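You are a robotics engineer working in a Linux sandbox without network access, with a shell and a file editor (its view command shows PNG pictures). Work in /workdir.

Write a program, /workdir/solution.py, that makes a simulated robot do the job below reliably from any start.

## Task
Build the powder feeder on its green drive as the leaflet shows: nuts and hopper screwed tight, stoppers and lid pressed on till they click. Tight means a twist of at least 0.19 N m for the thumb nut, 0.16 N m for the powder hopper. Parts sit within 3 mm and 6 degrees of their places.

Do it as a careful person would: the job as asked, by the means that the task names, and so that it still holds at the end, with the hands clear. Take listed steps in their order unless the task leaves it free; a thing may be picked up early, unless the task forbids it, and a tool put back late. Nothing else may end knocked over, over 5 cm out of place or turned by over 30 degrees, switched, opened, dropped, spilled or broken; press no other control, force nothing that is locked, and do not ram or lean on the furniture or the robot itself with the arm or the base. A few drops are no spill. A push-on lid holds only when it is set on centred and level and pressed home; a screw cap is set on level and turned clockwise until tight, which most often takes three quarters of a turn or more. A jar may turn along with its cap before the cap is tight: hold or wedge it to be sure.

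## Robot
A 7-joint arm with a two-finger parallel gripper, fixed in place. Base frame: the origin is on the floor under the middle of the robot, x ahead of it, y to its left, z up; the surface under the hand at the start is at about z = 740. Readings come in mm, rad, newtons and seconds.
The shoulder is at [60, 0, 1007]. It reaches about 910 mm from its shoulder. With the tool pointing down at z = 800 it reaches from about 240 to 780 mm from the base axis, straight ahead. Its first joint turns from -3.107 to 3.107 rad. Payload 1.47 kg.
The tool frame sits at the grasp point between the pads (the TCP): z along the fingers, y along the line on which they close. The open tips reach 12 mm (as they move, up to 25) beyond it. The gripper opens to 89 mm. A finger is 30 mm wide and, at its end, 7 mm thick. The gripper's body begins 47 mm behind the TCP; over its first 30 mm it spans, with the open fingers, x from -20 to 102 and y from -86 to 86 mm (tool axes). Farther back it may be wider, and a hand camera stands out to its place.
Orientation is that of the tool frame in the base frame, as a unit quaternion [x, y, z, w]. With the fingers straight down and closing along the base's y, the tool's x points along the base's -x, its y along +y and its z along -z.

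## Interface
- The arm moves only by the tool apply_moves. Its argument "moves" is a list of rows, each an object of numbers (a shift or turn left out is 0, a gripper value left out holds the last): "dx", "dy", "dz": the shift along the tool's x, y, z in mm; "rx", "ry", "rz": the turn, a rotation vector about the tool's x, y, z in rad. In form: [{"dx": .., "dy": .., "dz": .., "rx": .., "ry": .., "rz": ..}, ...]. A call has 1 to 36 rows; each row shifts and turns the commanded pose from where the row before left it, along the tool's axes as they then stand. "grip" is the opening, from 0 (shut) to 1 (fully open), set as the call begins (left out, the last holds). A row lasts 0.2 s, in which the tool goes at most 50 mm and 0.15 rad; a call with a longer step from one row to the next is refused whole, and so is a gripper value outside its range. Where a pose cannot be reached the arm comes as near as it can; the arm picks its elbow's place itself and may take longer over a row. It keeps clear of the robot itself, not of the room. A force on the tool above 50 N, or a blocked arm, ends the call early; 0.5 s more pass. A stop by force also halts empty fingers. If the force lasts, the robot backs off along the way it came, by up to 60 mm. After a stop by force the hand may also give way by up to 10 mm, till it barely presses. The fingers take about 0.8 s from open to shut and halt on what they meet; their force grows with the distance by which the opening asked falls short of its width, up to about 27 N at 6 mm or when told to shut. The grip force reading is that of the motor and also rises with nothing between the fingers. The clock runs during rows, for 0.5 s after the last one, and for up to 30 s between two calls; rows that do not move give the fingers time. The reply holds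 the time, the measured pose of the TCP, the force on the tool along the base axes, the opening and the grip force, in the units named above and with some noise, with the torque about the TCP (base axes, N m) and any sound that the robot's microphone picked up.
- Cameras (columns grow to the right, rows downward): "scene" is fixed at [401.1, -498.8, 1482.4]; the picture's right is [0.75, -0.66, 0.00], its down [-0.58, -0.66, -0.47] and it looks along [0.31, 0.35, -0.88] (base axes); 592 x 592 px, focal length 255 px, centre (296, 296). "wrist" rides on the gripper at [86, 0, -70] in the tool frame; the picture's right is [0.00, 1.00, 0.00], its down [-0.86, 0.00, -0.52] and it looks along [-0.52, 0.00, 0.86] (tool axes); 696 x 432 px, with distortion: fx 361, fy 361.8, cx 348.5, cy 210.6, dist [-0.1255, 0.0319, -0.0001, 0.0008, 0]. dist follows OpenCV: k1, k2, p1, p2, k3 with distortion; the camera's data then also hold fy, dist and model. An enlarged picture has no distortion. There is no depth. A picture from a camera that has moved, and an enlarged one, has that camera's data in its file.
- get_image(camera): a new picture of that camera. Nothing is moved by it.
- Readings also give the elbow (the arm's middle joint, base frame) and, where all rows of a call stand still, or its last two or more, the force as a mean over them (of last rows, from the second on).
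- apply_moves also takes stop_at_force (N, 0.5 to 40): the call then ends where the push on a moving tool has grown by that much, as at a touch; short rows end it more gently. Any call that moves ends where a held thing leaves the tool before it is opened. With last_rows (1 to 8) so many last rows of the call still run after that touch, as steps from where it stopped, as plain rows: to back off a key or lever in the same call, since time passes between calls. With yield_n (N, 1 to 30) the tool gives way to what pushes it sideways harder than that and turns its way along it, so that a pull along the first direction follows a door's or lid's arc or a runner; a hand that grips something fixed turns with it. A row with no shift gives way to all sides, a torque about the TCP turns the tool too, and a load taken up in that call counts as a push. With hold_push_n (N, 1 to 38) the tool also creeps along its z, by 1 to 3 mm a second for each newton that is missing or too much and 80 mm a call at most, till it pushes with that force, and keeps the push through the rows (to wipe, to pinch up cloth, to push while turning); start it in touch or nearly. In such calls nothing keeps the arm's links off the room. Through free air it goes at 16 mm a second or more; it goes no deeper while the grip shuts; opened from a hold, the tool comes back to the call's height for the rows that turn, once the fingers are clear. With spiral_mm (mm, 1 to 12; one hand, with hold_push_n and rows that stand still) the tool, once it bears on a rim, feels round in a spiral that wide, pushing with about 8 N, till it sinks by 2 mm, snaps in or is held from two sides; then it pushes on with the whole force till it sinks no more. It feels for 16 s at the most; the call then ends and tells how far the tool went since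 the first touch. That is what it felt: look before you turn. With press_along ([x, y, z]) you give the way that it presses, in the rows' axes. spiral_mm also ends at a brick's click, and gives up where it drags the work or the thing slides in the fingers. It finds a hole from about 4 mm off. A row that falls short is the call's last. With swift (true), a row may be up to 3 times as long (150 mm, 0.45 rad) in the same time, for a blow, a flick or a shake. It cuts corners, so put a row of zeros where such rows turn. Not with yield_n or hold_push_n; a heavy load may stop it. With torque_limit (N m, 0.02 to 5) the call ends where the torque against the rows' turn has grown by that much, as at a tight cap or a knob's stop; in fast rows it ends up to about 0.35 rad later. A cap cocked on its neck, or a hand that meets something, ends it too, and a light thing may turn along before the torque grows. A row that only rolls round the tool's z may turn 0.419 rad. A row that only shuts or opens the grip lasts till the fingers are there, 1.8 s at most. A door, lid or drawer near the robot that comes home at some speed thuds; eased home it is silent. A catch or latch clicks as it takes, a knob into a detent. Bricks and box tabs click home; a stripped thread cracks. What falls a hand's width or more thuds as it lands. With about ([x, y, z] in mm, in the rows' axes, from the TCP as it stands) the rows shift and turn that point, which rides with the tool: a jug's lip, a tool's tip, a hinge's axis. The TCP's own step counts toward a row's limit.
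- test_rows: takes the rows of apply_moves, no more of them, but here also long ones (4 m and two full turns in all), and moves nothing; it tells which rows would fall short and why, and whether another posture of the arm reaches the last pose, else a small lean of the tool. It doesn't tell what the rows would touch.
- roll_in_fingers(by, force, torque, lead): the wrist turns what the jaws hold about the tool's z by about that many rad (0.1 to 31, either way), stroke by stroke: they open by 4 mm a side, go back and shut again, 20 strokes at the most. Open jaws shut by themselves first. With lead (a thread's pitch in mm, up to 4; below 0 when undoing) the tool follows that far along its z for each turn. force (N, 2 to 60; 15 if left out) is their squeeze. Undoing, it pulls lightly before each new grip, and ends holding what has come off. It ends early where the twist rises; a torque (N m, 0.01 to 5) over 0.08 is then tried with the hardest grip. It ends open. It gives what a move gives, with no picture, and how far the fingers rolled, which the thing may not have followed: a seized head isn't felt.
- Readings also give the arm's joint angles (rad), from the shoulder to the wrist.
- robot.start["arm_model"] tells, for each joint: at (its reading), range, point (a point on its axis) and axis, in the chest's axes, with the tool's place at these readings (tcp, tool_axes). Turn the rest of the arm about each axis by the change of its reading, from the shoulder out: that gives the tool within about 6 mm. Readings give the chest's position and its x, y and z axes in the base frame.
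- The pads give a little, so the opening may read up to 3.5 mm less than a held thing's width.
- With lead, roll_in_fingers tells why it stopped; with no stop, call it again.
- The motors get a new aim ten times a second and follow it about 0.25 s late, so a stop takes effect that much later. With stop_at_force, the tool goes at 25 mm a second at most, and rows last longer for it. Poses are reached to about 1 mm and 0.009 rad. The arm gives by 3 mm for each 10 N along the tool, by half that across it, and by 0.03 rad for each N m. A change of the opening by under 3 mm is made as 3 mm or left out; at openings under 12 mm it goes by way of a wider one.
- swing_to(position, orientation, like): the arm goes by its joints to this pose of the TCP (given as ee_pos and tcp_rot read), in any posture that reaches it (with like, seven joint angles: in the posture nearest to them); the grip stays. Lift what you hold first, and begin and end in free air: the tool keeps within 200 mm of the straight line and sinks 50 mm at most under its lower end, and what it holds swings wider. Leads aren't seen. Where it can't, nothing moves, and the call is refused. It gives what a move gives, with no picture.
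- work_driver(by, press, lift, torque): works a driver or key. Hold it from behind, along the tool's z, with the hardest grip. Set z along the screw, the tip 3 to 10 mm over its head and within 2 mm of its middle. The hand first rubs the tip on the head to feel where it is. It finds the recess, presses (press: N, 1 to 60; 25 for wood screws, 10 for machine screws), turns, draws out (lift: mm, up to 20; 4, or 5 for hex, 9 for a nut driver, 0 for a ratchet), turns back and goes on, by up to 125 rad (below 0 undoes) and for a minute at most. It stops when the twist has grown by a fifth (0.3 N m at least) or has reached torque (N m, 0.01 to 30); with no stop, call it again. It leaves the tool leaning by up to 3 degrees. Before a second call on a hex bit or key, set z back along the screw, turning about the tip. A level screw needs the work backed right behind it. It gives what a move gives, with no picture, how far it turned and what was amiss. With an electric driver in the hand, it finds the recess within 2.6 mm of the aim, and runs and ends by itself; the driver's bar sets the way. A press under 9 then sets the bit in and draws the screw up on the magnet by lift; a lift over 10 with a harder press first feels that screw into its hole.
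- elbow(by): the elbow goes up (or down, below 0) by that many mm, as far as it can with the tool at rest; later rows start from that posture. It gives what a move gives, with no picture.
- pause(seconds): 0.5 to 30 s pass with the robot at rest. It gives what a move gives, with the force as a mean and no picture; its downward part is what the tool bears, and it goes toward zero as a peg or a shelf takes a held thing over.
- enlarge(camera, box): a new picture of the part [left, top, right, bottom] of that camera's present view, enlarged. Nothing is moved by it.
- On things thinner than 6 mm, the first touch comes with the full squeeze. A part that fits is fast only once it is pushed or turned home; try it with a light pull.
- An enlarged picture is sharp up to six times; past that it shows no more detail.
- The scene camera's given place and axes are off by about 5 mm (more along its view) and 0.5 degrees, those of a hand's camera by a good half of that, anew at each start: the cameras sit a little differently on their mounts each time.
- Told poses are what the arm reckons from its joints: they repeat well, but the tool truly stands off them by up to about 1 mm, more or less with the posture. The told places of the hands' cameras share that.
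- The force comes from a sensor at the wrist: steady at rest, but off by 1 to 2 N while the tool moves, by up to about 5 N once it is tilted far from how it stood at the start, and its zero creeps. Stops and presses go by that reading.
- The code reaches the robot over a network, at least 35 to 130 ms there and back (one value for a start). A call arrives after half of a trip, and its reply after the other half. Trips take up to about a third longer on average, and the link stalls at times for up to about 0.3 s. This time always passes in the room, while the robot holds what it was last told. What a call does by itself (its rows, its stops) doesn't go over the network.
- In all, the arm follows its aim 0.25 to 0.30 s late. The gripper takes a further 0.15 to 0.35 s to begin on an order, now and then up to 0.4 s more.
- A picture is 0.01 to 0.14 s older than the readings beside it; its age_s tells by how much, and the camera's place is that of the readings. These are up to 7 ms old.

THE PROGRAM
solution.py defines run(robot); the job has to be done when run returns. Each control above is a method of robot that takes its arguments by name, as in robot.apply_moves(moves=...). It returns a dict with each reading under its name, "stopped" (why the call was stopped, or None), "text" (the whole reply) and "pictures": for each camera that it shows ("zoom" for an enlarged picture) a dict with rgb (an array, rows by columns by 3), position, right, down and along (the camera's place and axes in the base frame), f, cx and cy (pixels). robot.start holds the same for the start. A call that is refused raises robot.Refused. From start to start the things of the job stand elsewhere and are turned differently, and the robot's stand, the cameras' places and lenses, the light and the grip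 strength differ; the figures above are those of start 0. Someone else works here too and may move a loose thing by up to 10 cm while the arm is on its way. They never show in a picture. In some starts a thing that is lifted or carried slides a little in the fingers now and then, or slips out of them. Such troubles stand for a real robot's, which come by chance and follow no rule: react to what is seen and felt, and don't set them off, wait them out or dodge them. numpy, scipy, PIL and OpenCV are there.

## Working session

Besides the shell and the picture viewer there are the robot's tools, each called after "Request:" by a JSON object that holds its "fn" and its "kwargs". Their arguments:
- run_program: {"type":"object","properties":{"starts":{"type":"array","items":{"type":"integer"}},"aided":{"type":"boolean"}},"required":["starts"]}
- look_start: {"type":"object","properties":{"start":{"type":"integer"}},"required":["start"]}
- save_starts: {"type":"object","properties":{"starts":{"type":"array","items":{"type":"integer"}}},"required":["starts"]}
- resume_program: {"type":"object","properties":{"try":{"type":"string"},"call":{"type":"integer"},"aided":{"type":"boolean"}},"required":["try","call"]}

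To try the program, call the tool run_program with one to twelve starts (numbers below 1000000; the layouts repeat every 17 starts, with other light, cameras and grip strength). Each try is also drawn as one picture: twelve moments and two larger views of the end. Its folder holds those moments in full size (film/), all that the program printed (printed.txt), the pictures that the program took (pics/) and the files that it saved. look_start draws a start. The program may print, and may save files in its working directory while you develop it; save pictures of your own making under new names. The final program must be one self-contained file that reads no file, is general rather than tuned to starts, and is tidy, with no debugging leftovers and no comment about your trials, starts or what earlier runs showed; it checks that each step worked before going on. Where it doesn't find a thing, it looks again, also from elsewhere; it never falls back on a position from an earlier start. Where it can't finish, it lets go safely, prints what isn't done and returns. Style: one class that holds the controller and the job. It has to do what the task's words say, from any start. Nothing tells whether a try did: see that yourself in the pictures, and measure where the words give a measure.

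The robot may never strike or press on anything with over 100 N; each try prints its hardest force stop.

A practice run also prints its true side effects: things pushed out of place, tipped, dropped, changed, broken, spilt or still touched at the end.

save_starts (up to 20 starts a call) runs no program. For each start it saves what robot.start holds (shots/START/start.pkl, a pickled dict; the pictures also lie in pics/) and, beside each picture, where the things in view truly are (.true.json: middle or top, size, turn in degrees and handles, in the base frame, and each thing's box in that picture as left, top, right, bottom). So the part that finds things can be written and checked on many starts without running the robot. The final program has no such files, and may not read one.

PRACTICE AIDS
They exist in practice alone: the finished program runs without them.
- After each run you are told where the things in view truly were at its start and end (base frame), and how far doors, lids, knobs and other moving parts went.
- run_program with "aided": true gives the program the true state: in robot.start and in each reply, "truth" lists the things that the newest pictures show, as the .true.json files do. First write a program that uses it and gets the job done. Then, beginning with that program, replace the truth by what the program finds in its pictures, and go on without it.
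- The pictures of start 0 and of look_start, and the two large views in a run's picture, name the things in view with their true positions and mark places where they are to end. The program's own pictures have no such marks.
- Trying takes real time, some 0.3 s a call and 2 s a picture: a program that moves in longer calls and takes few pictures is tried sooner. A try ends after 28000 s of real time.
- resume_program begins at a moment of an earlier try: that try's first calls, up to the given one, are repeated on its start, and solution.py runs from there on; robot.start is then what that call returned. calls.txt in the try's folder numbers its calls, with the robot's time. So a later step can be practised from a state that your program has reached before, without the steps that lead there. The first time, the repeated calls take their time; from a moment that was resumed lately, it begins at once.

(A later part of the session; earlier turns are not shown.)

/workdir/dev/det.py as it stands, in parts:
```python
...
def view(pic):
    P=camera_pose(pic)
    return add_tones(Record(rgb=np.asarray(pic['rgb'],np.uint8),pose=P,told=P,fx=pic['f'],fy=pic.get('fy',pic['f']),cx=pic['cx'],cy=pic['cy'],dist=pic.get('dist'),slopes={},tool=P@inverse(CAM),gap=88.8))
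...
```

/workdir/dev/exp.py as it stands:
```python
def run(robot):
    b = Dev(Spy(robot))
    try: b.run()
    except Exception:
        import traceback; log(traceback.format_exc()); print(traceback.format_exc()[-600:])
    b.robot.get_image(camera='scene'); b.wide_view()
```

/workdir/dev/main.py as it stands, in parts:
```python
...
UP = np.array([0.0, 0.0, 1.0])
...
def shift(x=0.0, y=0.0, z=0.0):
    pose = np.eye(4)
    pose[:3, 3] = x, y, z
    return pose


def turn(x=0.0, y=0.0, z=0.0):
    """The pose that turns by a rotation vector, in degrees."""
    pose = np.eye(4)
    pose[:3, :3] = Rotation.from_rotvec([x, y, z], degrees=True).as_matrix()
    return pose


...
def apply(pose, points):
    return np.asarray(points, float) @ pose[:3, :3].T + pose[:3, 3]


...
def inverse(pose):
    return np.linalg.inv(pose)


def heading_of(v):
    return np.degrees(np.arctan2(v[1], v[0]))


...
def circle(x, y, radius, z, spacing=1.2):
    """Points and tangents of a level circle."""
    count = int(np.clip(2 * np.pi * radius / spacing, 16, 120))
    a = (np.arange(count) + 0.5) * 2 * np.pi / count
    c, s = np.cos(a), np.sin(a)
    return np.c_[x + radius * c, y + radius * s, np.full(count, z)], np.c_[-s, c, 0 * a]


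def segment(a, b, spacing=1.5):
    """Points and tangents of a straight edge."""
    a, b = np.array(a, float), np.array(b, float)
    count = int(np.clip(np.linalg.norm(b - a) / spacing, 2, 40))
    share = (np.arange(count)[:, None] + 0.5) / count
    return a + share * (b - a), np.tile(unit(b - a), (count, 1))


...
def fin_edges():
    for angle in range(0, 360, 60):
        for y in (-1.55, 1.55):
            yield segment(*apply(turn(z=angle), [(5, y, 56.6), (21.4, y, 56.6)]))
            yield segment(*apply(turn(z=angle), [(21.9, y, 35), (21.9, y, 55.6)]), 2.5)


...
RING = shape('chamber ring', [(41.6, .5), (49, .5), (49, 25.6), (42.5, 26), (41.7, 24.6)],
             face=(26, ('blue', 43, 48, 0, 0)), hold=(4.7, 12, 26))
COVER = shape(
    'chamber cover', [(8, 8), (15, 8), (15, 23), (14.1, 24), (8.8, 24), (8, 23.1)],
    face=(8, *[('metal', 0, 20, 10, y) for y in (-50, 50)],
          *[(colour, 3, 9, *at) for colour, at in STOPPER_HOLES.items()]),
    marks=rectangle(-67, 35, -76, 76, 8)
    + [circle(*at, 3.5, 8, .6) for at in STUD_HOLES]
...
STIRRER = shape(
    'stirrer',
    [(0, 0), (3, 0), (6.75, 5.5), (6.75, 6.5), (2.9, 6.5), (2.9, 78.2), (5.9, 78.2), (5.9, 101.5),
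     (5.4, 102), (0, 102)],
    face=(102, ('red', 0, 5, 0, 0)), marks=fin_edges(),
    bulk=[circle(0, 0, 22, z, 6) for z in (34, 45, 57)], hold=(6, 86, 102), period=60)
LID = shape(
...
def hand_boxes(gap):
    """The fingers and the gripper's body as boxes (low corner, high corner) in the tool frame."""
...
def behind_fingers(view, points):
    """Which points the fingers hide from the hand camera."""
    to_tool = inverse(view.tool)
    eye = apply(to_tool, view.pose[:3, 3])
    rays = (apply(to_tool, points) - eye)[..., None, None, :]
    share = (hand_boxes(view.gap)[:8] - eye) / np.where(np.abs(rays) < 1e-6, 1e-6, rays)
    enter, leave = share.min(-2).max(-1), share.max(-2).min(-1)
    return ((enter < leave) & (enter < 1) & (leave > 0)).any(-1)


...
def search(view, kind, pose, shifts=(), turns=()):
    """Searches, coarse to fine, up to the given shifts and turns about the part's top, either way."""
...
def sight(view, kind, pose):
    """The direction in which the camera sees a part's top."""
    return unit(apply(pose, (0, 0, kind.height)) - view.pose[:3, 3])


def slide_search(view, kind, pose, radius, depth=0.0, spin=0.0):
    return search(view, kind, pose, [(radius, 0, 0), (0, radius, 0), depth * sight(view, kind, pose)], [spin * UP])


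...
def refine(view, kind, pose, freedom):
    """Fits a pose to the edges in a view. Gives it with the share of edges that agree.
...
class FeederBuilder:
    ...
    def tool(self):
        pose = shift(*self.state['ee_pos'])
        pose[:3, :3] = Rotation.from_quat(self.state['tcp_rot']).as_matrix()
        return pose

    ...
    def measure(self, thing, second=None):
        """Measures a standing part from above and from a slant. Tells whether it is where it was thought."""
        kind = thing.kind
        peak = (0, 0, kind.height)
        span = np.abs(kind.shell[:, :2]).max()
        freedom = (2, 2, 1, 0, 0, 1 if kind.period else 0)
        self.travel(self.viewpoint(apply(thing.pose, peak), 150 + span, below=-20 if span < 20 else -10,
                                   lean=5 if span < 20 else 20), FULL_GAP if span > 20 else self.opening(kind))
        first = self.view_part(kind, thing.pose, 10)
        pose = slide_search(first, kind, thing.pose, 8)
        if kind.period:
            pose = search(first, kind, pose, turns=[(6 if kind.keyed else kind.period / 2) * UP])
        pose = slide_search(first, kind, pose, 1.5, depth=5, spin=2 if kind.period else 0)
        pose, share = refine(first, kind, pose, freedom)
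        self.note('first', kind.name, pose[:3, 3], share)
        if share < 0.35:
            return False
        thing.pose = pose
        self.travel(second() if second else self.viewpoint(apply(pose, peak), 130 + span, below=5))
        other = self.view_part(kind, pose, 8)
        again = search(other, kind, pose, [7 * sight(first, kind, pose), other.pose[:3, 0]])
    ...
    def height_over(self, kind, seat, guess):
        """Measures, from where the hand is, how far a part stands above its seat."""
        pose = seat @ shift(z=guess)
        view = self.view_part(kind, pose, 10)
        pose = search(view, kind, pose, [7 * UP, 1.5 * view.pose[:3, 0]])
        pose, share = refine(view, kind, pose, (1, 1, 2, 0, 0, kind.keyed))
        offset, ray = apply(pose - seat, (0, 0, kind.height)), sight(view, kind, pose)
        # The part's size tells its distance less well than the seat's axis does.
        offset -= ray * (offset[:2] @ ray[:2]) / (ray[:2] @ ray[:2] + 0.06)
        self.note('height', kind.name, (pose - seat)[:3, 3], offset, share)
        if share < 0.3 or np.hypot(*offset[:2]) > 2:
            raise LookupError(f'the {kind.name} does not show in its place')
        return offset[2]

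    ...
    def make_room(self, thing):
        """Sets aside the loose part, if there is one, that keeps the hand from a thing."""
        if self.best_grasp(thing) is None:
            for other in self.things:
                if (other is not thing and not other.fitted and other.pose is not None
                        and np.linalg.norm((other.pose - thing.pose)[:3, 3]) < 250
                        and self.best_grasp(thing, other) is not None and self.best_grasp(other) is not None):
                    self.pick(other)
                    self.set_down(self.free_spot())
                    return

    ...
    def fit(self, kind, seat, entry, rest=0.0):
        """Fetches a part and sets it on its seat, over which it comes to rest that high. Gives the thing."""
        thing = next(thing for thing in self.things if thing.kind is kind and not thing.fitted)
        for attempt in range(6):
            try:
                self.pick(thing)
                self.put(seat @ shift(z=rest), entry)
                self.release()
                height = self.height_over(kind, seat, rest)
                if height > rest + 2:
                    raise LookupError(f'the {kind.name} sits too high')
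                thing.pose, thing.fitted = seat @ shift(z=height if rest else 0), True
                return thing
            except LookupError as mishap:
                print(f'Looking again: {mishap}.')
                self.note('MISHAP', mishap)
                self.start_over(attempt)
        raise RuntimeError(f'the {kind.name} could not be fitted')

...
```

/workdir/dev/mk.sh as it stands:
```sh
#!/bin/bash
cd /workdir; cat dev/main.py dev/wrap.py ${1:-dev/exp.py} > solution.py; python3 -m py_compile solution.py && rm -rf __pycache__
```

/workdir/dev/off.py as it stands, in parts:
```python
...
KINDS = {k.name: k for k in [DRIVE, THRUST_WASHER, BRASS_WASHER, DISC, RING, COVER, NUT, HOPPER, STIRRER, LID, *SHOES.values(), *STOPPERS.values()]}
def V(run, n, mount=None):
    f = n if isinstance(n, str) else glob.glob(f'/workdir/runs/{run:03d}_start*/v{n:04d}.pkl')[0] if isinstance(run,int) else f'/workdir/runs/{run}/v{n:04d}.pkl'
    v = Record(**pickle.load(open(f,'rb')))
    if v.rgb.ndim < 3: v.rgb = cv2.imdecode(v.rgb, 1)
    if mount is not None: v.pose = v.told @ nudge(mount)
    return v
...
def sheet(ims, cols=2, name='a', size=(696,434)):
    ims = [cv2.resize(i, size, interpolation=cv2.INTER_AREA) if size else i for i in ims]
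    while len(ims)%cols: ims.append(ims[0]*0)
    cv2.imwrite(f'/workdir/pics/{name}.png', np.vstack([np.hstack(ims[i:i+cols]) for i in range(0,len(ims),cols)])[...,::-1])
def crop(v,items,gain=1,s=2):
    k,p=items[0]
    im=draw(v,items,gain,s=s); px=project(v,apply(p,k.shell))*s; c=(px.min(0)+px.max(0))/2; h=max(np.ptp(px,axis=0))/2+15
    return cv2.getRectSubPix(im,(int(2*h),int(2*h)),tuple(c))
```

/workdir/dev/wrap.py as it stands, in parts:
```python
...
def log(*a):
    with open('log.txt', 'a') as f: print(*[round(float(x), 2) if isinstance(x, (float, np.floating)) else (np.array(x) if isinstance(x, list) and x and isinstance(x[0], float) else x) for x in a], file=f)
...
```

```bash
cd /workdir && cat > /tmp/a.py <<'E'
from off import *
ims=[]
for r,n in (('023_start121',300),('023_start121',303),('023_start121',310),('023_start122',292),('023_start122',295),('023_start106',306)):
    try: v=V(r,n)
    except Exception as e: print(e); continue
    k=KINDS[v.hint[0]]
    ims.append(crop(v,[(k,v.hint[1])],1.3,s=2))
sheet(ims,3,size=(600,600))
E
dev/py /tmp/a.py; for s in 102 106 120 121 122 124 125 126; do echo "== $s"; dev/lg 023_start$s | grep -B2 "^SLID" | grep -v "^--" | cut -c1-150; done
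```

```text
== 102
in hand red stopper [-2.36 0.18 1.92] [-0.36 2.84 0. ] 0.55
 true [ 613. -138. 843.] [830. 857.] tilt 0 yaw 60.0 in tool [-0.04 0.52 27.4 ]
SLID
in hand blue stopper [-2.77 0.24 2.27] [ 0.45 2.92 -0.01] 0.55
 true [613. -21. 844.] [831. 858.] tilt 0 yaw 80.0 in tool [-0.47 0.13 26.5 ]
SLID
== 106
in hand blue stopper [-3.49 -0.02 2.87] [ 0.02 3. -0. ] 0.44
 true [613. -22. 843.] [830. 857.] tilt 0 yaw 80.0 in tool [-0.2 0.37 27.5 ]
SLID
== 120
== 121
in hand blue stopper [-3.26 -0.03 2.58] [ 0.1 3.12 -0. ] 0.47
 true [613. -21. 844.] [830. 858.] tilt 0 yaw 80.0 in tool [-0.05 0.64 25.5 ]
SLID
in hand blue stopper [-1.58 -0.08 1.15] [-0.1 2.05 0.01] 0.48
 true [617. -21. 828.] [814. 842.] tilt 3 yaw 70.0 in tool [-0.07 0.52 25.16]
SLID
== 122
in hand red stopper [-3.7 0.01 2.93] [ 0.1 3.49 -0. ] 0.47
 true [ 613. -138. 845.] [831. 858.] tilt 0 yaw 60.0 in tool [ 0.46 0.04 24.5 ]
SLID
== 124
in hand red stopper [-3.29 0.08 2.65] [ 0.54 3.11 -0.01] 0.51
 true [ 614. -137. 844.] [831. 858.] tilt 0 yaw 60.0 in tool [ 0.77 -0.3 26.5 ]
SLID
in hand red stopper [ 2.77 -0.07 -2.14] [-0.08 -3.2 -0. ] 0.55
 true [ 616. -138. 828.] [813. 842.] tilt 3 yaw 60.0 in tool [ 0.25 0.32 25.74]
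SLID
== 125
== 126
in hand red stopper [-2.83 0.13 2.12] [ 0.31 3.62 -0.01] 0.52
 true [ 614. -138. 825.] [812. 839.] tilt 0 yaw 60.0 in tool [-0.88 0.55 26.7 ]
SLID
in hand red stopper [ 2.54 -0.12 -1.86] [-0.17 -3.53 0.01] 0.62
 true [ 614. -138. 838.] [825. 852.] tilt 0 yaw 60.0 in tool [-1.17 0.68 26.5 ]
SLID
```

View /workdir/pics/a.png

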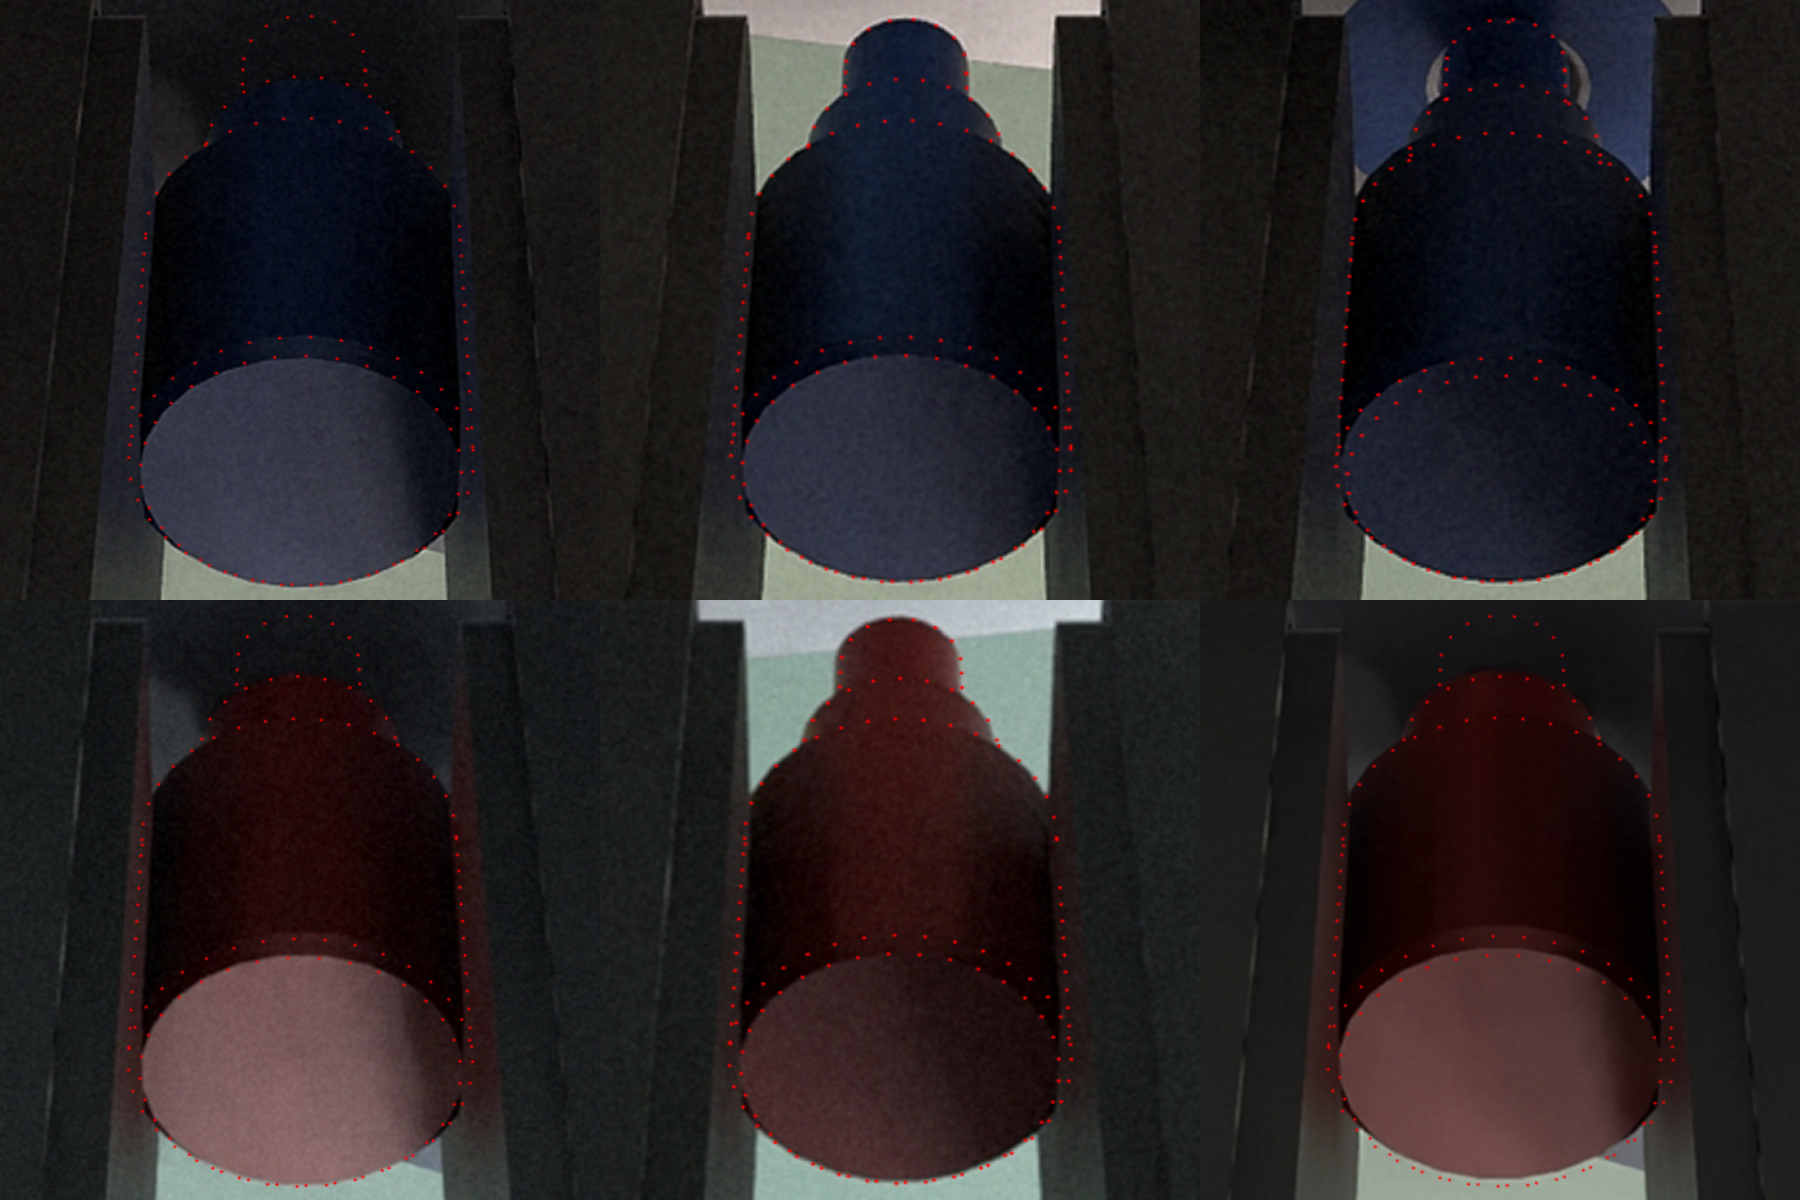

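```bash
cd /workdir && f() { dev/lg 023_start$1 | grep -v "^STATE\|^found\|^cal" | awk "/PICK $2/{f=1} f" | head -$3 | cut -c1-200; }; echo == 102; f 102 "powder hopper" 26; echo == 120; f 120 "metering disc" 27 | tail -14; echo == 124; f 124 "chamber ring" 70 | grep -v "^ #.*gap [0-9.]* $"; for s in 124 126; do dev/lg 023_start$s | grep "found chamber ring" | head -4; done
```

```text
== 102
PICK powder hopper
 #330 {14, 'grip': 1.0} [ 509. -415.7 920.5] F [ 1.3 -0.2 -1.3] Mz -0.02 gap 88.4 
first powder hopper [ 550.33 -454.4 739.91] 0.78
 #332 {7} [ 549.5 -454.1 875.3] F [ 0.2 0. -0.4] Mz 0.02 gap 88.4 
second powder hopper [ 550.59 -454.35 739.99] [ 550.41 -454.33 739.8 ] 0.0 0.72 0.16
 true [ 550. -454. 788.] [740. 836.] tilt 0 yaw -87.0
grasp [ 550.41 -454.33 835.38] -42.79 0.0
 #334 {4, 'grip': 0.79} [ 549.5 -454.1 875.4] F [ 0.3 0. -0.3] Mz 0.01 gap 70.4 
 #335 {3} [ 549.7 -454.1 862.9] F [ 0.4 0. -0.3] Mz 0.01 gap 70.4 
 #336 {3} [ 549.7 -454.2 863. ] F [ 0.3 0. -0.2] Mz 0.01 gap 70.4 
 #337 {3} [ 551. -454.5 862.7] F [ 0.4 0.1 -0.3] Mz 0.01 gap 70.4 
 #338 {14, 'stop_at_force': 5} [ 551. -454.7 835.6] F [ 0.4 0.2 -0.1] Mz 0.02 gap 70.4 
 #339 {4, 'grip': 0.0} [ 550.9 -454.8 836. ] F [ 0.3 0.2 -0.2] Mz 0.02 gap 54.1 
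in hand powder hopper [0.1 0.21 0.22] [-0. 0.23 0. ] 0.76
 true [ 550. -454. 788.] [740. 836.] tilt 0 yaw -87.0 in tool [-1.29 0.06 48. ]
 #341 {6} [ 550.9 -454.4 867.7] F [ 0.4 0. -2.2] Mz 0.01 gap 54.1 
 #342 {23} [661.3 -96.7 937.2] F [ 0.5 -0.1 -0.3] Mz 0.01 gap 0.0 stopped in row 20: the held thing left the tool; the commanded pose is now the measured one
MISHAP the powder hopper slipped out of the fingers
 #343 {4, 'grip': 0.11} [661.1 -96.9 937.1] F [ 0.4 0. -0.5] Mz 0.01 gap 10.0 
 #344 {4} [661.1 -96.9 986.5] F [ 0. -0.1 -1.1] Mz 0.01 gap 10.0 
 #345 {10, 'grip': 1.0} [ 680.6 154.4 1070.6] F [ 1.6 1.1 -1.4] Mz -0.05 gap 88.7 
 #347 {10, 'grip': 1.0} [ 691.9 -100.8 1070.8] F [ 1.9 0.3 -2.1] Mz -0.03 gap 88.7 
 #349 {10, 'grip': 1.0} [ 601.8 -339.2 1070.1] F [ 1.7 -0.4 -2.6] Mz -0.04 gap 88.7 
 #351 {7, 'grip': 1.0} [ 473.7 -279.6 1070.2] F [ 1.2 -0.2 -1.5] Mz -0.01 gap 88.7 
 #353 {9, 'grip': 1.0} [ 554.4 -69.2 1069.6] F [ 1.1 0.2 -1.3] Mz -0.01 gap 88.7 
 #355 {9, 'grip': 1.0} [ 535. 153.8 1070.2] F [ 1.3 0.8 -0.8] Mz -0.01 gap 88.7 
== 120
 #60 {6} [ 790.2 -358.3 807.4] F [ 0. 0.1 -2.3] Mz 0.0 gap 18.4 
 #61 {25} [645.4 -79.1 852.8] F [ 0. 0.4 -2.3] Mz -0.02 gap 18.4 
in hand metering disc [ 0.04 -0.03 0.02] [ 0.01 -0.17 0. ] 0.74
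 true [649. -80. 825.] [817. 834.] tilt 0 yaw 108.0 in tool [-10.7 0.47 25.92]
place [646.05 -79.19 822.32] -6.18 29.99
 #63 {3} [645.7 -78.8 841.6] F [-0.1 0.3 -2.3] Mz -0.01 gap 18.4 
 #64 {3} [645.6 -78.8 841.5] F [ 0.2 0.3 -2.1] Mz -0.02 gap 18.4 
 #65 {3} [646.5 -79.7 841.8] F [ 0.1 0.4 -2.3] Mz -0.02 gap 18.4 
 #66 {3} [646. -79. 841.1] F [ 0. 0.4 -2.3] Mz -0.02 gap 18.4 
 #67 {22, 'stop_at_force': 5} [645.9 -79.2 823.9] F [ 0.6 0.1 -1.3] Mz -0.03 gap 18.0 stopped in row 22: TOUCH
 #68 {5, 'stop_at_force': 5} [646. -79.2 823.9] F [ 0.2 0.3 -1.4] Mz -0.03 gap 18.0 stopped in row 5: TOUCH
short by 1.58 [-0.09 -0.06 1.58]
 #69 {4, 'grip': 0.3} [645.9 -79.2 823.8] F [0.3 0.1 0.2] Mz 0.0 gap 26.0 
 #70 {6} [644.8 -79.3 852.2] F [ 0. 0.4 -0.3] Mz -0.03 gap 26.0 
== 124
PICK chamber ring
first chamber ring [ 704.86 -217.76 739.72] 0.89
second chamber ring [ 705.52 -217.22 733.24] [ 705.25 -217.52 733.58] 0.0 0.04 0.84
 true [ 655. -290. 753.] [740. 766.] tilt 0 yaw 121.0
MISHAP the chamber ring is not where it was seen
PICK chamber ring
first chamber ring [ 655.23 -290.63 739.78] 0.97
second chamber ring [ 654.75 -290.34 739.86] [ 655.2 -290.48 740.32] 0.0 0.79 0.25
 true [ 655. -290. 753.] [740. 766.] tilt 0 yaw 121.0
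grasp [ 674.49 -250.94 776.73] -26.01 0.0
in hand chamber ring [0.18 0.16 0.14] [ 0.11 -0.16 -0. ] 0.73
 true [ 656. -290. 753.] [740. 766.] tilt 0 yaw 122.0 in tool [-0.21 43.68 23.32]
MISHAP the hand cannot bring the chamber ring to its place with this grip
in hand chamber ring [-0.22 0.09 0. ] [-0.07 0.34 -0. ] 0.79
 true [ 656. -290. 785.] [772. 798.] tilt 0 yaw 122.0 in tool [ 0.07 43.6 23.03]
PICK chamber ring
 (real s 8.34 )
first chamber ring [ 655.79 -289.88 739.87] 0.96
second chamber ring [ 655.5 -290.1 740.06] [ 655.77 -289.99 740.35] 0.0 0.75 0.17
 true [ 656. -290. 753.] [740. 766.] tilt 0 yaw 122.0
grasp [ 675.02 -250.43 776.76] -25.95 0.0
in hand chamber ring [0.47 0.09 0.42] [ 0.2 -0.2 -0. ] 0.76
 true [ 656. -290. 753.] [740. 766.] tilt 0 yaw 123.0 in tool [ 0.15 43.85 23.82]
in hand chamber ring [-0.19 -0.02 0.05] [-0.1 0.27 0. ] 0.71
 true [650. -80. 820.] [807. 833.] tilt 0 yaw 123.0 in tool [-0.11 43.76 24.03]
place [669.76 -40.52 816.75] -26.12 0.26
 #127 {20, 'stop_at_force': 5} [669.7 -40.2 818.1] F [0.1 0.9 0.7] Mz -0.01 gap 9.6 stopped in row 20: TOUCH
 #128 {4, 'stop_at_force': 5} [669.7 -40.2 818. ] F [-0.2 0.6 1.1] Mz -0.03 gap 9.6 stopped in row 4: TOUCH
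short by 1.25 [0.01 0.28 1.25]
found chamber ring [ 708. -220. 740.] 0.0 0.75
found chamber ring [ 704. -218. 740.] 0.0 0.76
found chamber ring [ 654. -290. 740.] 0.0 0.76
found chamber ring [ 656. -290. 740.] 0.0 0.78
found chamber ring [ 740. -230. 740.] 0.0 0.68
found chamber ring [ 740. -230. 740.] 0.0 0.76
found chamber ring [ 726. -310. 740.] 0.0 0.75
```

```bash
cd /workdir
python3 - <<'E'
import re,glob,collections
d=collections.defaultdict(list);h=collections.defaultdict(list)
for f in sorted(glob.glob('/workdir/runs/023_*/log.txt')):
    k=None
    for l in open(f):
        if l.startswith('PICK'): k=l[5:].strip()
        if l.startswith('short by'): d[k].append(float(l.split()[2]))
        if l.startswith('height') and k not in('thumb nut','powder hopper'):
            m=re.findall(r'\[([^\]]*)\]',l); h[k].append((round(float(m[1].split()[2]),1),float(l.split()[-1])))
for k in d: print(k,d[k]); print('     ',h[k])
E
grep -h "spiral" runs/0*/log.txt | cut -c1-420 | head -8; dev/lg 023_start120 | grep -A2 "^height metering" | head -4
```

```text
white thrust washer [0.92, 0.18, 1.04, 0.99, 1.03, 0.67, 1.09, 1.34]
      [(0.6, 0.69), (0.1, 0.67), (0.2, 0.71), (0.3, 0.71), (-0.2, 0.64), (-0.4, 0.63), (-0.0, 0.66), (0.4, 0.68)]
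metering disc [1.36, 1.58, 1.31, 0.77, 1.43, 1.08, 1.17]
      [(0.4, 0.78), (2.6, 0.55), (1.7, 0.64), (1.4, 0.67), (1.6, 0.62), (1.4, 0.75), (1.3, 0.7)]
chamber ring [1.05, 0.94, 1.46, 0.9, 1.25, 1.79, 1.27]
      [(-0.6, 0.68), (-0.6, 0.77), (-0.6, 0.71), (-0.7, 0.67), (-0.8, 0.68), (-0.4, 0.78), (0.2, 0.79)]
chamber cover [0.15, -0.93, 0.16, 0.04, 0.09, 0.41, 0.88]
      [(0.6, 0.71), (-0.3, 0.73), (0.3, 0.72), (-0.1, 0.67), (-0.7, 0.54), (0.8, 0.76), (0.2, 0.73)]
brass washer [0.78, 0.9, 0.16, 0.16, 1.04, 1.01, 0.9, 0.84, 0.52, 0.64, 0.78, 0.85, 1.15, 1.18]
      [(-0.3, 0.73), (-0.5, 0.69), (-0.4, 0.75), (0.4, 0.71), (0.1, 0.73), (-0.2, 0.71), (0.0, 0.69), (0.6, 0.67), (0.5, 0.68), (-0.5, 0.59), (0.2, 0.75), (-0.3, 0.74), (0.4, 0.69), (0.3, 0.75)]
thumb nut [0.78, 0.2, -0.13, -0.53, 0.55, -0.38, -0.05, 0.14, -0.14, 0.47, 0.23, -0.15, 0.71, 0.15]
      []
black shoe [-0.25, 0.25, -0.14, 0.12, -0.72, 0.35, -0.23]
      [(-0.3, 0.6), (-0.4, 0.67), (-0.1, 0.63), (-0.2, 0.58), (-1.2, 0.61), (-0.6, 0.64), (-0.6, 0.6)]
white shoe [0.38, -0.21, -0.28, 0.17, -0.16, -0.48, -0.22]
      [(0.6, 0.59), (-0.6, 0.52), (0.2, 0.52), (-0.3, 0.49), (-0.9, 0.54), (0.7, 0.58), (-0.9, 0.57)]
red stopper [-0.7, -0.87, -0.47, 2.08, 3.05, 2.76, -0.63, 4.41, -0.26]
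      [(0.6, 0.56), (-0.0, 0.64), (0.5, 0.68), (-0.4, 0.61), (1.2, 0.57), (-0.3, 0.62), (4.2, 0.09), (0.3, 0.65), (-0.9, 0.61), (0.3, 0.63), (-0.2, 0.63), (1.1, 0.6), (-0.1, 0.64)]
blue stopper [1.93, 2.02, 3.05, 2.11, -0.9, -0.99, -0.93]
      [(0.9, 0.7), (0.1, 0.58), (1.1, 0.65), (-0.2, 0.58), (-1.1, 0.0), (0.4, 0.69), (-0.6, 0.58), (0.8, 0.7), (-0.3, 0.65), (0.6, 0.72), (0.1, 0.65)]
powder hopper [1.41, -0.5, -0.71, -0.51, -0.23]
      []
stirrer [-1.2]
      [(-1.1, 0.22)]
  #152  {'moves': 10, 'hold_push_n': 8, 'spiral_mm': 2.5, 'press_along': [-0.0, -0.0, 1.0]} t 243.2 [ 649.1 -141.3  838.7] F [ 0.4 -0.1  0.5] Mz 0.0 gap 17.3 q3/7 -0.7 -0.23 mean force: [-1.32, 0.58, 4.63] | the tool went since the first touch: [-1.0, 0.7, -15.4] | stopped in row 10: it sank and bears again, or is held from two sides; the commanded pose is now the measured one
  #101  {'moves': 10, 'hold_push_n': 8, 'spiral_mm': 2.5, 'press_along': [0.05, 0.01, 1.0]} t 220.9 [667.5 -85.7 857.9] F [-3.7  1.3  4.1] Mz -0.15 gap 28.7 q3/7 -0.73 1.04 mean force: [-0.45, 0.41, 4.65] | the tool went since the first touch: [0.1, -0.7, -3.3]
  #297  {'moves': 10, 'hold_push_n': 6, 'spiral_mm': 2.5, 'press_along': [0.05, 0.0, 1.0]} t 804.2 [ 614.6 -137.7  848.9] F [0.1 0.2 0.6] Mz 0.01 gap 13.9 q3/7 -0.08 -0.14 mean force: [-1.46, 0.29, 4.12] | the tool went since the first touch: [-1.5, 0.3, -4.8] | stopped in row 10: it sank and bears again, or is held from two sides; the commanded pose is now the measured one
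height metering disc [-0.04 -0.21 2.54] [-0.03 -0.21 2.59] 0.55
 true [650. -80. 796.] [788. 804.] tilt 0 yaw 103.0
MISHAP the metering disc sits too high
```

View /workdir/runs/023_start102/film.png

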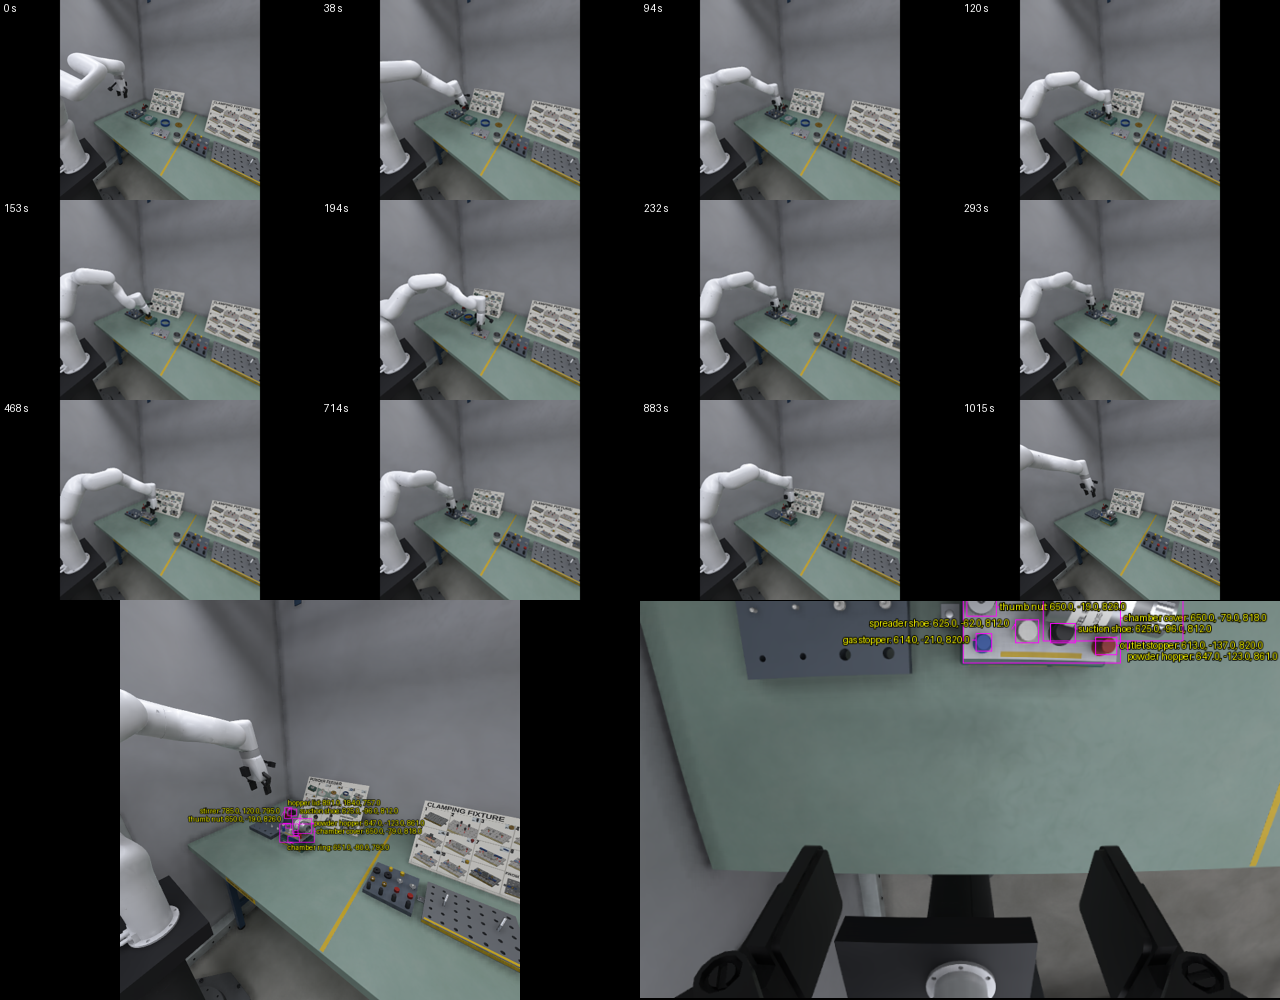

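```bash
cd /workdir && python3 - <<'E'
s=open('dev/main.py').read()
s=s.replace("""            yield segment(*apply(turn(z=angle), [(5, y, 56.6), (21.4, y, 56.6)]))
            yield segment(*apply(turn(z=angle), [(21.9, y, 35), (21.9, y, 55.6)]), 2.5)
""","""            yield segment(*apply(turn(z=angle), [(5, y, 56.6), (21.4, y, 56.6)]), 2.5)
""")
s=s.replace("""    [(0, 0), (3, 0), (6.75, 5.5), (6.75, 6.5), (2.9, 6.5), (2.9, 78.2), (5.9, 78.2), (5.9, 101.5),
     (5.4, 102), (0, 102)],
    face=(102, ('red', 0, 5, 0, 0)), marks=fin_edges(),
    bulk=[circle(0, 0, 22, z, 6) for z in (34, 45, 57)], hold=(6, 86, 102), period=60)""","""    [(0, 57), (2.9, 57), (2.9, 78.2), (5.9, 78.2), (5.9, 101.5), (5.4, 102), (0, 102)],
    face=(102, ('red', 0, 5, 0, 0)), marks=fin_edges(),
    bulk=[circle(0, 0, r, z, 6) for r, z in ((3, 0), (7, 6), (3, 20), (22, 34), (22, 45), (22, 57))],
    hold=(6, 86, 102), period=60)""")
s=s.replace("hold=(4.7, 12, 26))","hold=(4.7, 15.5, 26))")
s=s.replace("""    share = (hand_boxes(view.gap)[:8] - eye)""","""    share = (hand_boxes(view.gap - 1.6)[:8] - eye)""")
open('dev/main.py','w').write(s)
E
cat > dev/inhand.py <<'E'
from off import *
import re, collections, sys
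rng=np.random.default_rng(0)
def cases(pattern):
    for f in sorted(glob.glob(f'/workdir/runs/{pattern}/log.txt')):
        run=f.split('/')[-2]; L=open(f).read().split('\n'); group=[]
        for i,l in enumerate(L):
            if l.startswith('PICK'):
                if len(group)>1: yield run,group
                group=[]
            if l.startswith('in hand'): group.append(int(L[i-1].split('v')[-1]))
        if len(group)>1: yield run,group
def fit(view,kind,expected,play,depth):
    pose, closing = view.tool @ expected, view.tool[:3, 1]
    ray = sight(view, kind, pose)
    spins = [1.5 * play * pose[:3, 2]] if kind.period else [1.5 * play * UP] if kind is RING else []
    pose = search(view, kind, pose, [play * np.cross(ray, closing), depth * ray, closing], [2 * play * closing, *spins])
    pose, share = refine(view, kind, pose, (2, 2, 2, 2, 2, 2 if kind.period else 0))
    return inverse(view.tool)@pose, share
res=collections.defaultdict(list)
for run,g in cases('023_*'):
    a,b=V(run,g[0]),V(run,g[1]); k=KINDS[a.held]
    if len(sys.argv)>1 and not any(w in k.name for w in sys.argv[1:]): continue
    ref,s0=fit(a,k,a.grip,1.5,1.5)
    for t in range(2):
        d=rng.uniform(-3,3,3)*t; top=apply(ref,(0,0,k.height))
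        e=shift(d[0],0,d[1])@shift(*top)@turn(y=d[2]*1.5)@shift(*-top)@ref
        p,s=fit(b,k,e,6,6)
        res[k.name].append((*apply(p-ref,(0,0,0))[[0,2]],*apply(ref-a.grip,(0,0,0))[[0,2]],s0,s))
for k,r in res.items():
    r=np.array(r); print(k,'| dx',np.round(r[:,0],1),'| ref-grip x',np.round(r[::2,2],1),'share',r[:,4].min().round(2),r[:,5].min().round(2))
E
time dev/py dev/inhand.py
```

```text
white thrust washer | dx [-0.1 -0.1 -0.  -0.1 -0.1 -0.1 -0.  -0.  -0.3 -0.3 -0.2 -0.2 -0.1 -0.1 -0.2 -0.2] | ref-grip x [ 0.2  0.2  0.1 -0.1  0.1  0.3  0.1  0.5] share 0.7 0.66
metering disc | dx [ 0.1  0.  -0.  -0.   0.2  0.2  0.1  0.1  0.   0.   0.4  0.3  0.1  0. ] | ref-grip x [-0.2  0.1 -0.3 -0.3 -1.4 -0.1  0. ] share 0.54 0.61
chamber ring | dx [-0.  -0.   0.   0.   0.   0.  -0.  -0.  -0.1 -0.1 -0.1 -0.1 -0.  -0.  -0.  -0.   0.1  0.1] | ref-grip x [ 0.8  0.3  0.5  0.1  0.2  0.4  0.1 -0.1 -0.3] share 0.76 0.73
chamber cover | dx [ 0.   0.  -0.  -0.  -0.  -0.   0.   0.   0.1  0.1 -0.  -0.  -0.  -0. ] | ref-grip x [-0.5  0.6  0.1 -0.1 -0.2 -0.2  0.2] share 0.67 0.62
brass washer | dx [ 0.1  0.1 -0.   0.   0.  -0.1  0.1  0.1  0.2  0.2  0.2  0.2  0.1 -0.  -0.2 -0.3 -0.3 -0.3 -0.1 -0.2  0.2  0.3 -0.1 -0.1 -0.1 -0.1  0.   0.1] | ref-grip x [ 0.1  0.1  0.5 -0.2  0.1 -0.1 -0.1 -0.1 -1.  -0.  -0.1 -0.1  0.3 -0.6] share 0.7 0.82
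thumb nut | dx [ 0.  -0.  -0.  -0.  -0.1 -0.1 -0.1 -0.1  0.1  0.1  0.1  0.1 -0.1 -0.2 -0.2 -0.2 -0.2 -0.2 -0.2 -0.2 -0.1 -0.  -0.  -0.  -0.2 -0.2 -0.1 -0.1] | ref-grip x [0.3 0.4 0.7 1.  0.2 0.8 0.8 0.6 0.8 0.9 0.6 0.8 0.4 0.6] share 0.85 0.69
black shoe | dx [-0.2 -0.2 -0.6 -0.6 -0.2 -0.2 -0.5 -0.5 -0.8 -0.8 -0.4 -0.4 -0.5 -0.6] | ref-grip x [ 0.1  0.4  0.2 -0.7  0.1  0.   0.4] share 0.52 0.72
white shoe | dx [-0.4 -0.4 -0.6 -0.5 -0.3 -0.3 -0.6 -0.6 -0.6 -0.7 -0.4 -0.4 -0.4 -0.4] | ref-grip x [-0.3  0.6 -0.  -0.2  0.3 -0.   0.5] share 0.54 0.69
red stopper | dx [-0.2 -0.2 -0.2 -0.2 -0.1 -0.1 -0.3 -0.3 -0.6 -0.6 -0.2 -0.2 -0.3 -0.4] | ref-grip x [-0.4  0.  -0.6 -0.  -0.3 -0.5 -0.3] share 0.56 0.7
blue stopper | dx [ 0.   0.1 -0.3 -0.2 -0.1 -0.1 -0.4 -0.4  0.   0.  -0.1 -0.1] | ref-grip x [-0.5 -0.4 -0.3 -0.4 -0.4 -0.2] share 0.56 0.72
powder hopper | dx [ 0.1  0.1 -0.  -0.  -0.1 -0.1  0.   0.  -0.  -0. ] | ref-grip x [-0.1  0.9  0.4  0.3  0.8] share 0.69 0.78
stirrer | dx [-0.1 -0.1  0.2  0.2 -0.6 -0.7] | ref-grip x [0.6 1.9 2.3] share 0.56 0.62
real	0m54.768s
user	0m55.436s
sys	0m1.622s
```

```bash
cd /workdir && python3 - <<'E'
s=open('dev/main.py').read()
s=s.replace("""        pose = slide_search(first, kind, thing.pose, 8)
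        if kind.period:
            pose = search(first, kind, pose, turns=[(6 if kind.keyed else kind.period / 2) * UP])
""","""        pose = slide_search(first, kind, thing.pose, 8, spin=6 if kind.keyed else kind.period / 2)
""")
s=s.replace("if height > rest + 2:","if height > rest + 3.2:")
s=s.replace("if (other is not thing and not other.fitted and other.pose is not None\n","if (other is not thing and not other.fitted and other.pose is not None and other.kind is not STIRRER\n")
open('dev/main.py','w').write(s)
E
cat > /tmp/a.py <<'E'
from off import *
for r,n in (('023_start106',381),('023_start124',409),('023_start124',425),('023_start125',393),('023_start126',394),('023_start126',410)):
    v=V(r,n); k=STIRRER
    pose=slide_search(v,k,v.hint[1],8,spin=30)
    pose = slide_search(v, k, pose, 1.5, depth=5, spin=2)
    p,s=refine(v,k,pose,(2,2,1,0,0,1)); print(v.hint[1][:3,3],p[:3,3],heading_of(p[:3,0]),s)
v=V('023_start125',410);pose=v.hint[1]
for a in range(0,60,10):
    p=pose@turn(z=a)
    p = search(v, k, p, [7 * UP, 1.5 * v.pose[:3, 0]],[30*UP])
    p, share = refine(v, k, p, (1, 1, 2, 0, 0, 1)); print(p[:3,3],heading_of(p[:3,0]),share)
for r in ('106','120','121','122','124','125','126','102'):
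  L=open(f'/workdir/runs/023_start{r}/log.txt').read().split('\n')
  for i,l in enumerate(L):
    if l.startswith('first chamber cover'):
        v=V('023_start'+r,int(L[i-1].split('v')[-1])); k=COVER
        pose=slide_search(v,k,v.hint[1],8,spin=6)
        pose = slide_search(v, k, pose, 1.5, depth=5, spin=2)
        p,s=refine(v,k,pose,(2,2,1,0,0,1)); print(l,p[:3,3],round(s,2))
E
dev/py /tmp/a.py
```

```text
[784. 122. 744.] [784.87 121.13 746.7 ] 30.108918488988984 0.8333333333333334
[784. 120. 744.] [785.1  119.83 746.7 ] -30.10833209147819 0.8050847457627118
[784. 120. 744.] [784.88 119.88 745.42] 29.944093885804545 0.8220338983050848
[784. 120. 744.] [784.83 120.03 744.94] -30.07824676828109 0.856
[786. 122. 740.] [785.23 120.92 745.71] 30.211066373405004 0.8253968253968254
[786. 122. 740.] [785.17 120.94 747.7 ] 30.208141968830994 0.8092485549132948
[666.66 -79.45 828.97] 11.143564213472997 0.5369458128078818
[666.68 -79.46 829.01] 11.160416805890538 0.541871921182266
[666.67 -79.46 828.99] 11.15283353697526 0.5517241379310345
[666.54 -79.43 828.71] 34.74924912974652 0.4019607843137255
[666.56 -79.43 828.69] 45.208402019381545 0.43902439024390244
[666.59 -79.44 828.76] 56.01621154864418 0.4292682926829268
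first chamber cover [ 559.61 -243.29  740.61] 0.87 [ 559.61 -243.29  740.62] 0.87
first chamber cover [666.93 -79.39 806.73] 0.79 [666.93 -79.39 806.73] 0.78
first chamber cover [ 614.37 -289.55  739.98] 0.88 [ 614.37 -289.55  739.99] 0.88
first chamber cover [666.46 -78.85 805.63] 0.82 [666.47 -78.85 805.64] 0.82
first chamber cover [ 578.25 -247.66  738.84] 0.78 [ 578.24 -247.66  738.86] 0.79
first chamber cover [665.93 -80.09 804.74] 0.74 [665.93 -80.09 804.74] 0.74
first chamber cover [ 544.38 -233.76  739.99] 0.82 [ 544.38 -233.75  739.99] 0.82
first chamber cover [666.28 -79.83 805.9 ] 0.7 [666.28 -79.83 805.9 ] 0.7
first chamber cover [ 644.68 -287.91  739.61] 0.88 [ 644.68 -287.91  739.61] 0.88
first chamber cover [666.43 -79.61 805.51] 0.78 [666.43 -79.61 805.51] 0.78
first chamber cover [ 605.72 -290.48  739.91] 0.87 [ 605.72 -290.48  739.9 ] 0.87
first chamber cover [666.84 -78.97 805.63] 0.76 [666.84 -78.97 805.63] 0.75
first chamber cover [ 591.49 -282.54  739.77] 0.84 [ 591.49 -282.54  739.77] 0.84
first chamber cover [666.41 -79.49 805.67] 0.8 [666.41 -79.49 805.67] 0.8
```

```bash
cd /workdir && python3 - <<'E'
s=open('dev/main.py').read()
s=s.replace("""        pose = search(view, kind, pose, [7 * UP, 1.5 * view.pose[:3, 0]])
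        pose, share = refine(view, kind, pose, (1, 1, 2, 0, 0, kind.keyed))""","""        pose = search(view, kind, pose, [7 * UP, 1.5 * view.pose[:3, 0]], [0 * UP if kind.keyed else kind.period / 2 * UP])
        pose, share = refine(view, kind, pose, (1, 1, 2, 0, 0, kind.period > 0))""")
open('dev/main.py','w').write(s)
E
dev/mk.sh; rm -rf runs/022_start1{06,13,16} ; df -h /workdir | tail -1
```

```text
/dev/vda        252G  3.3G   78G   4% /
```

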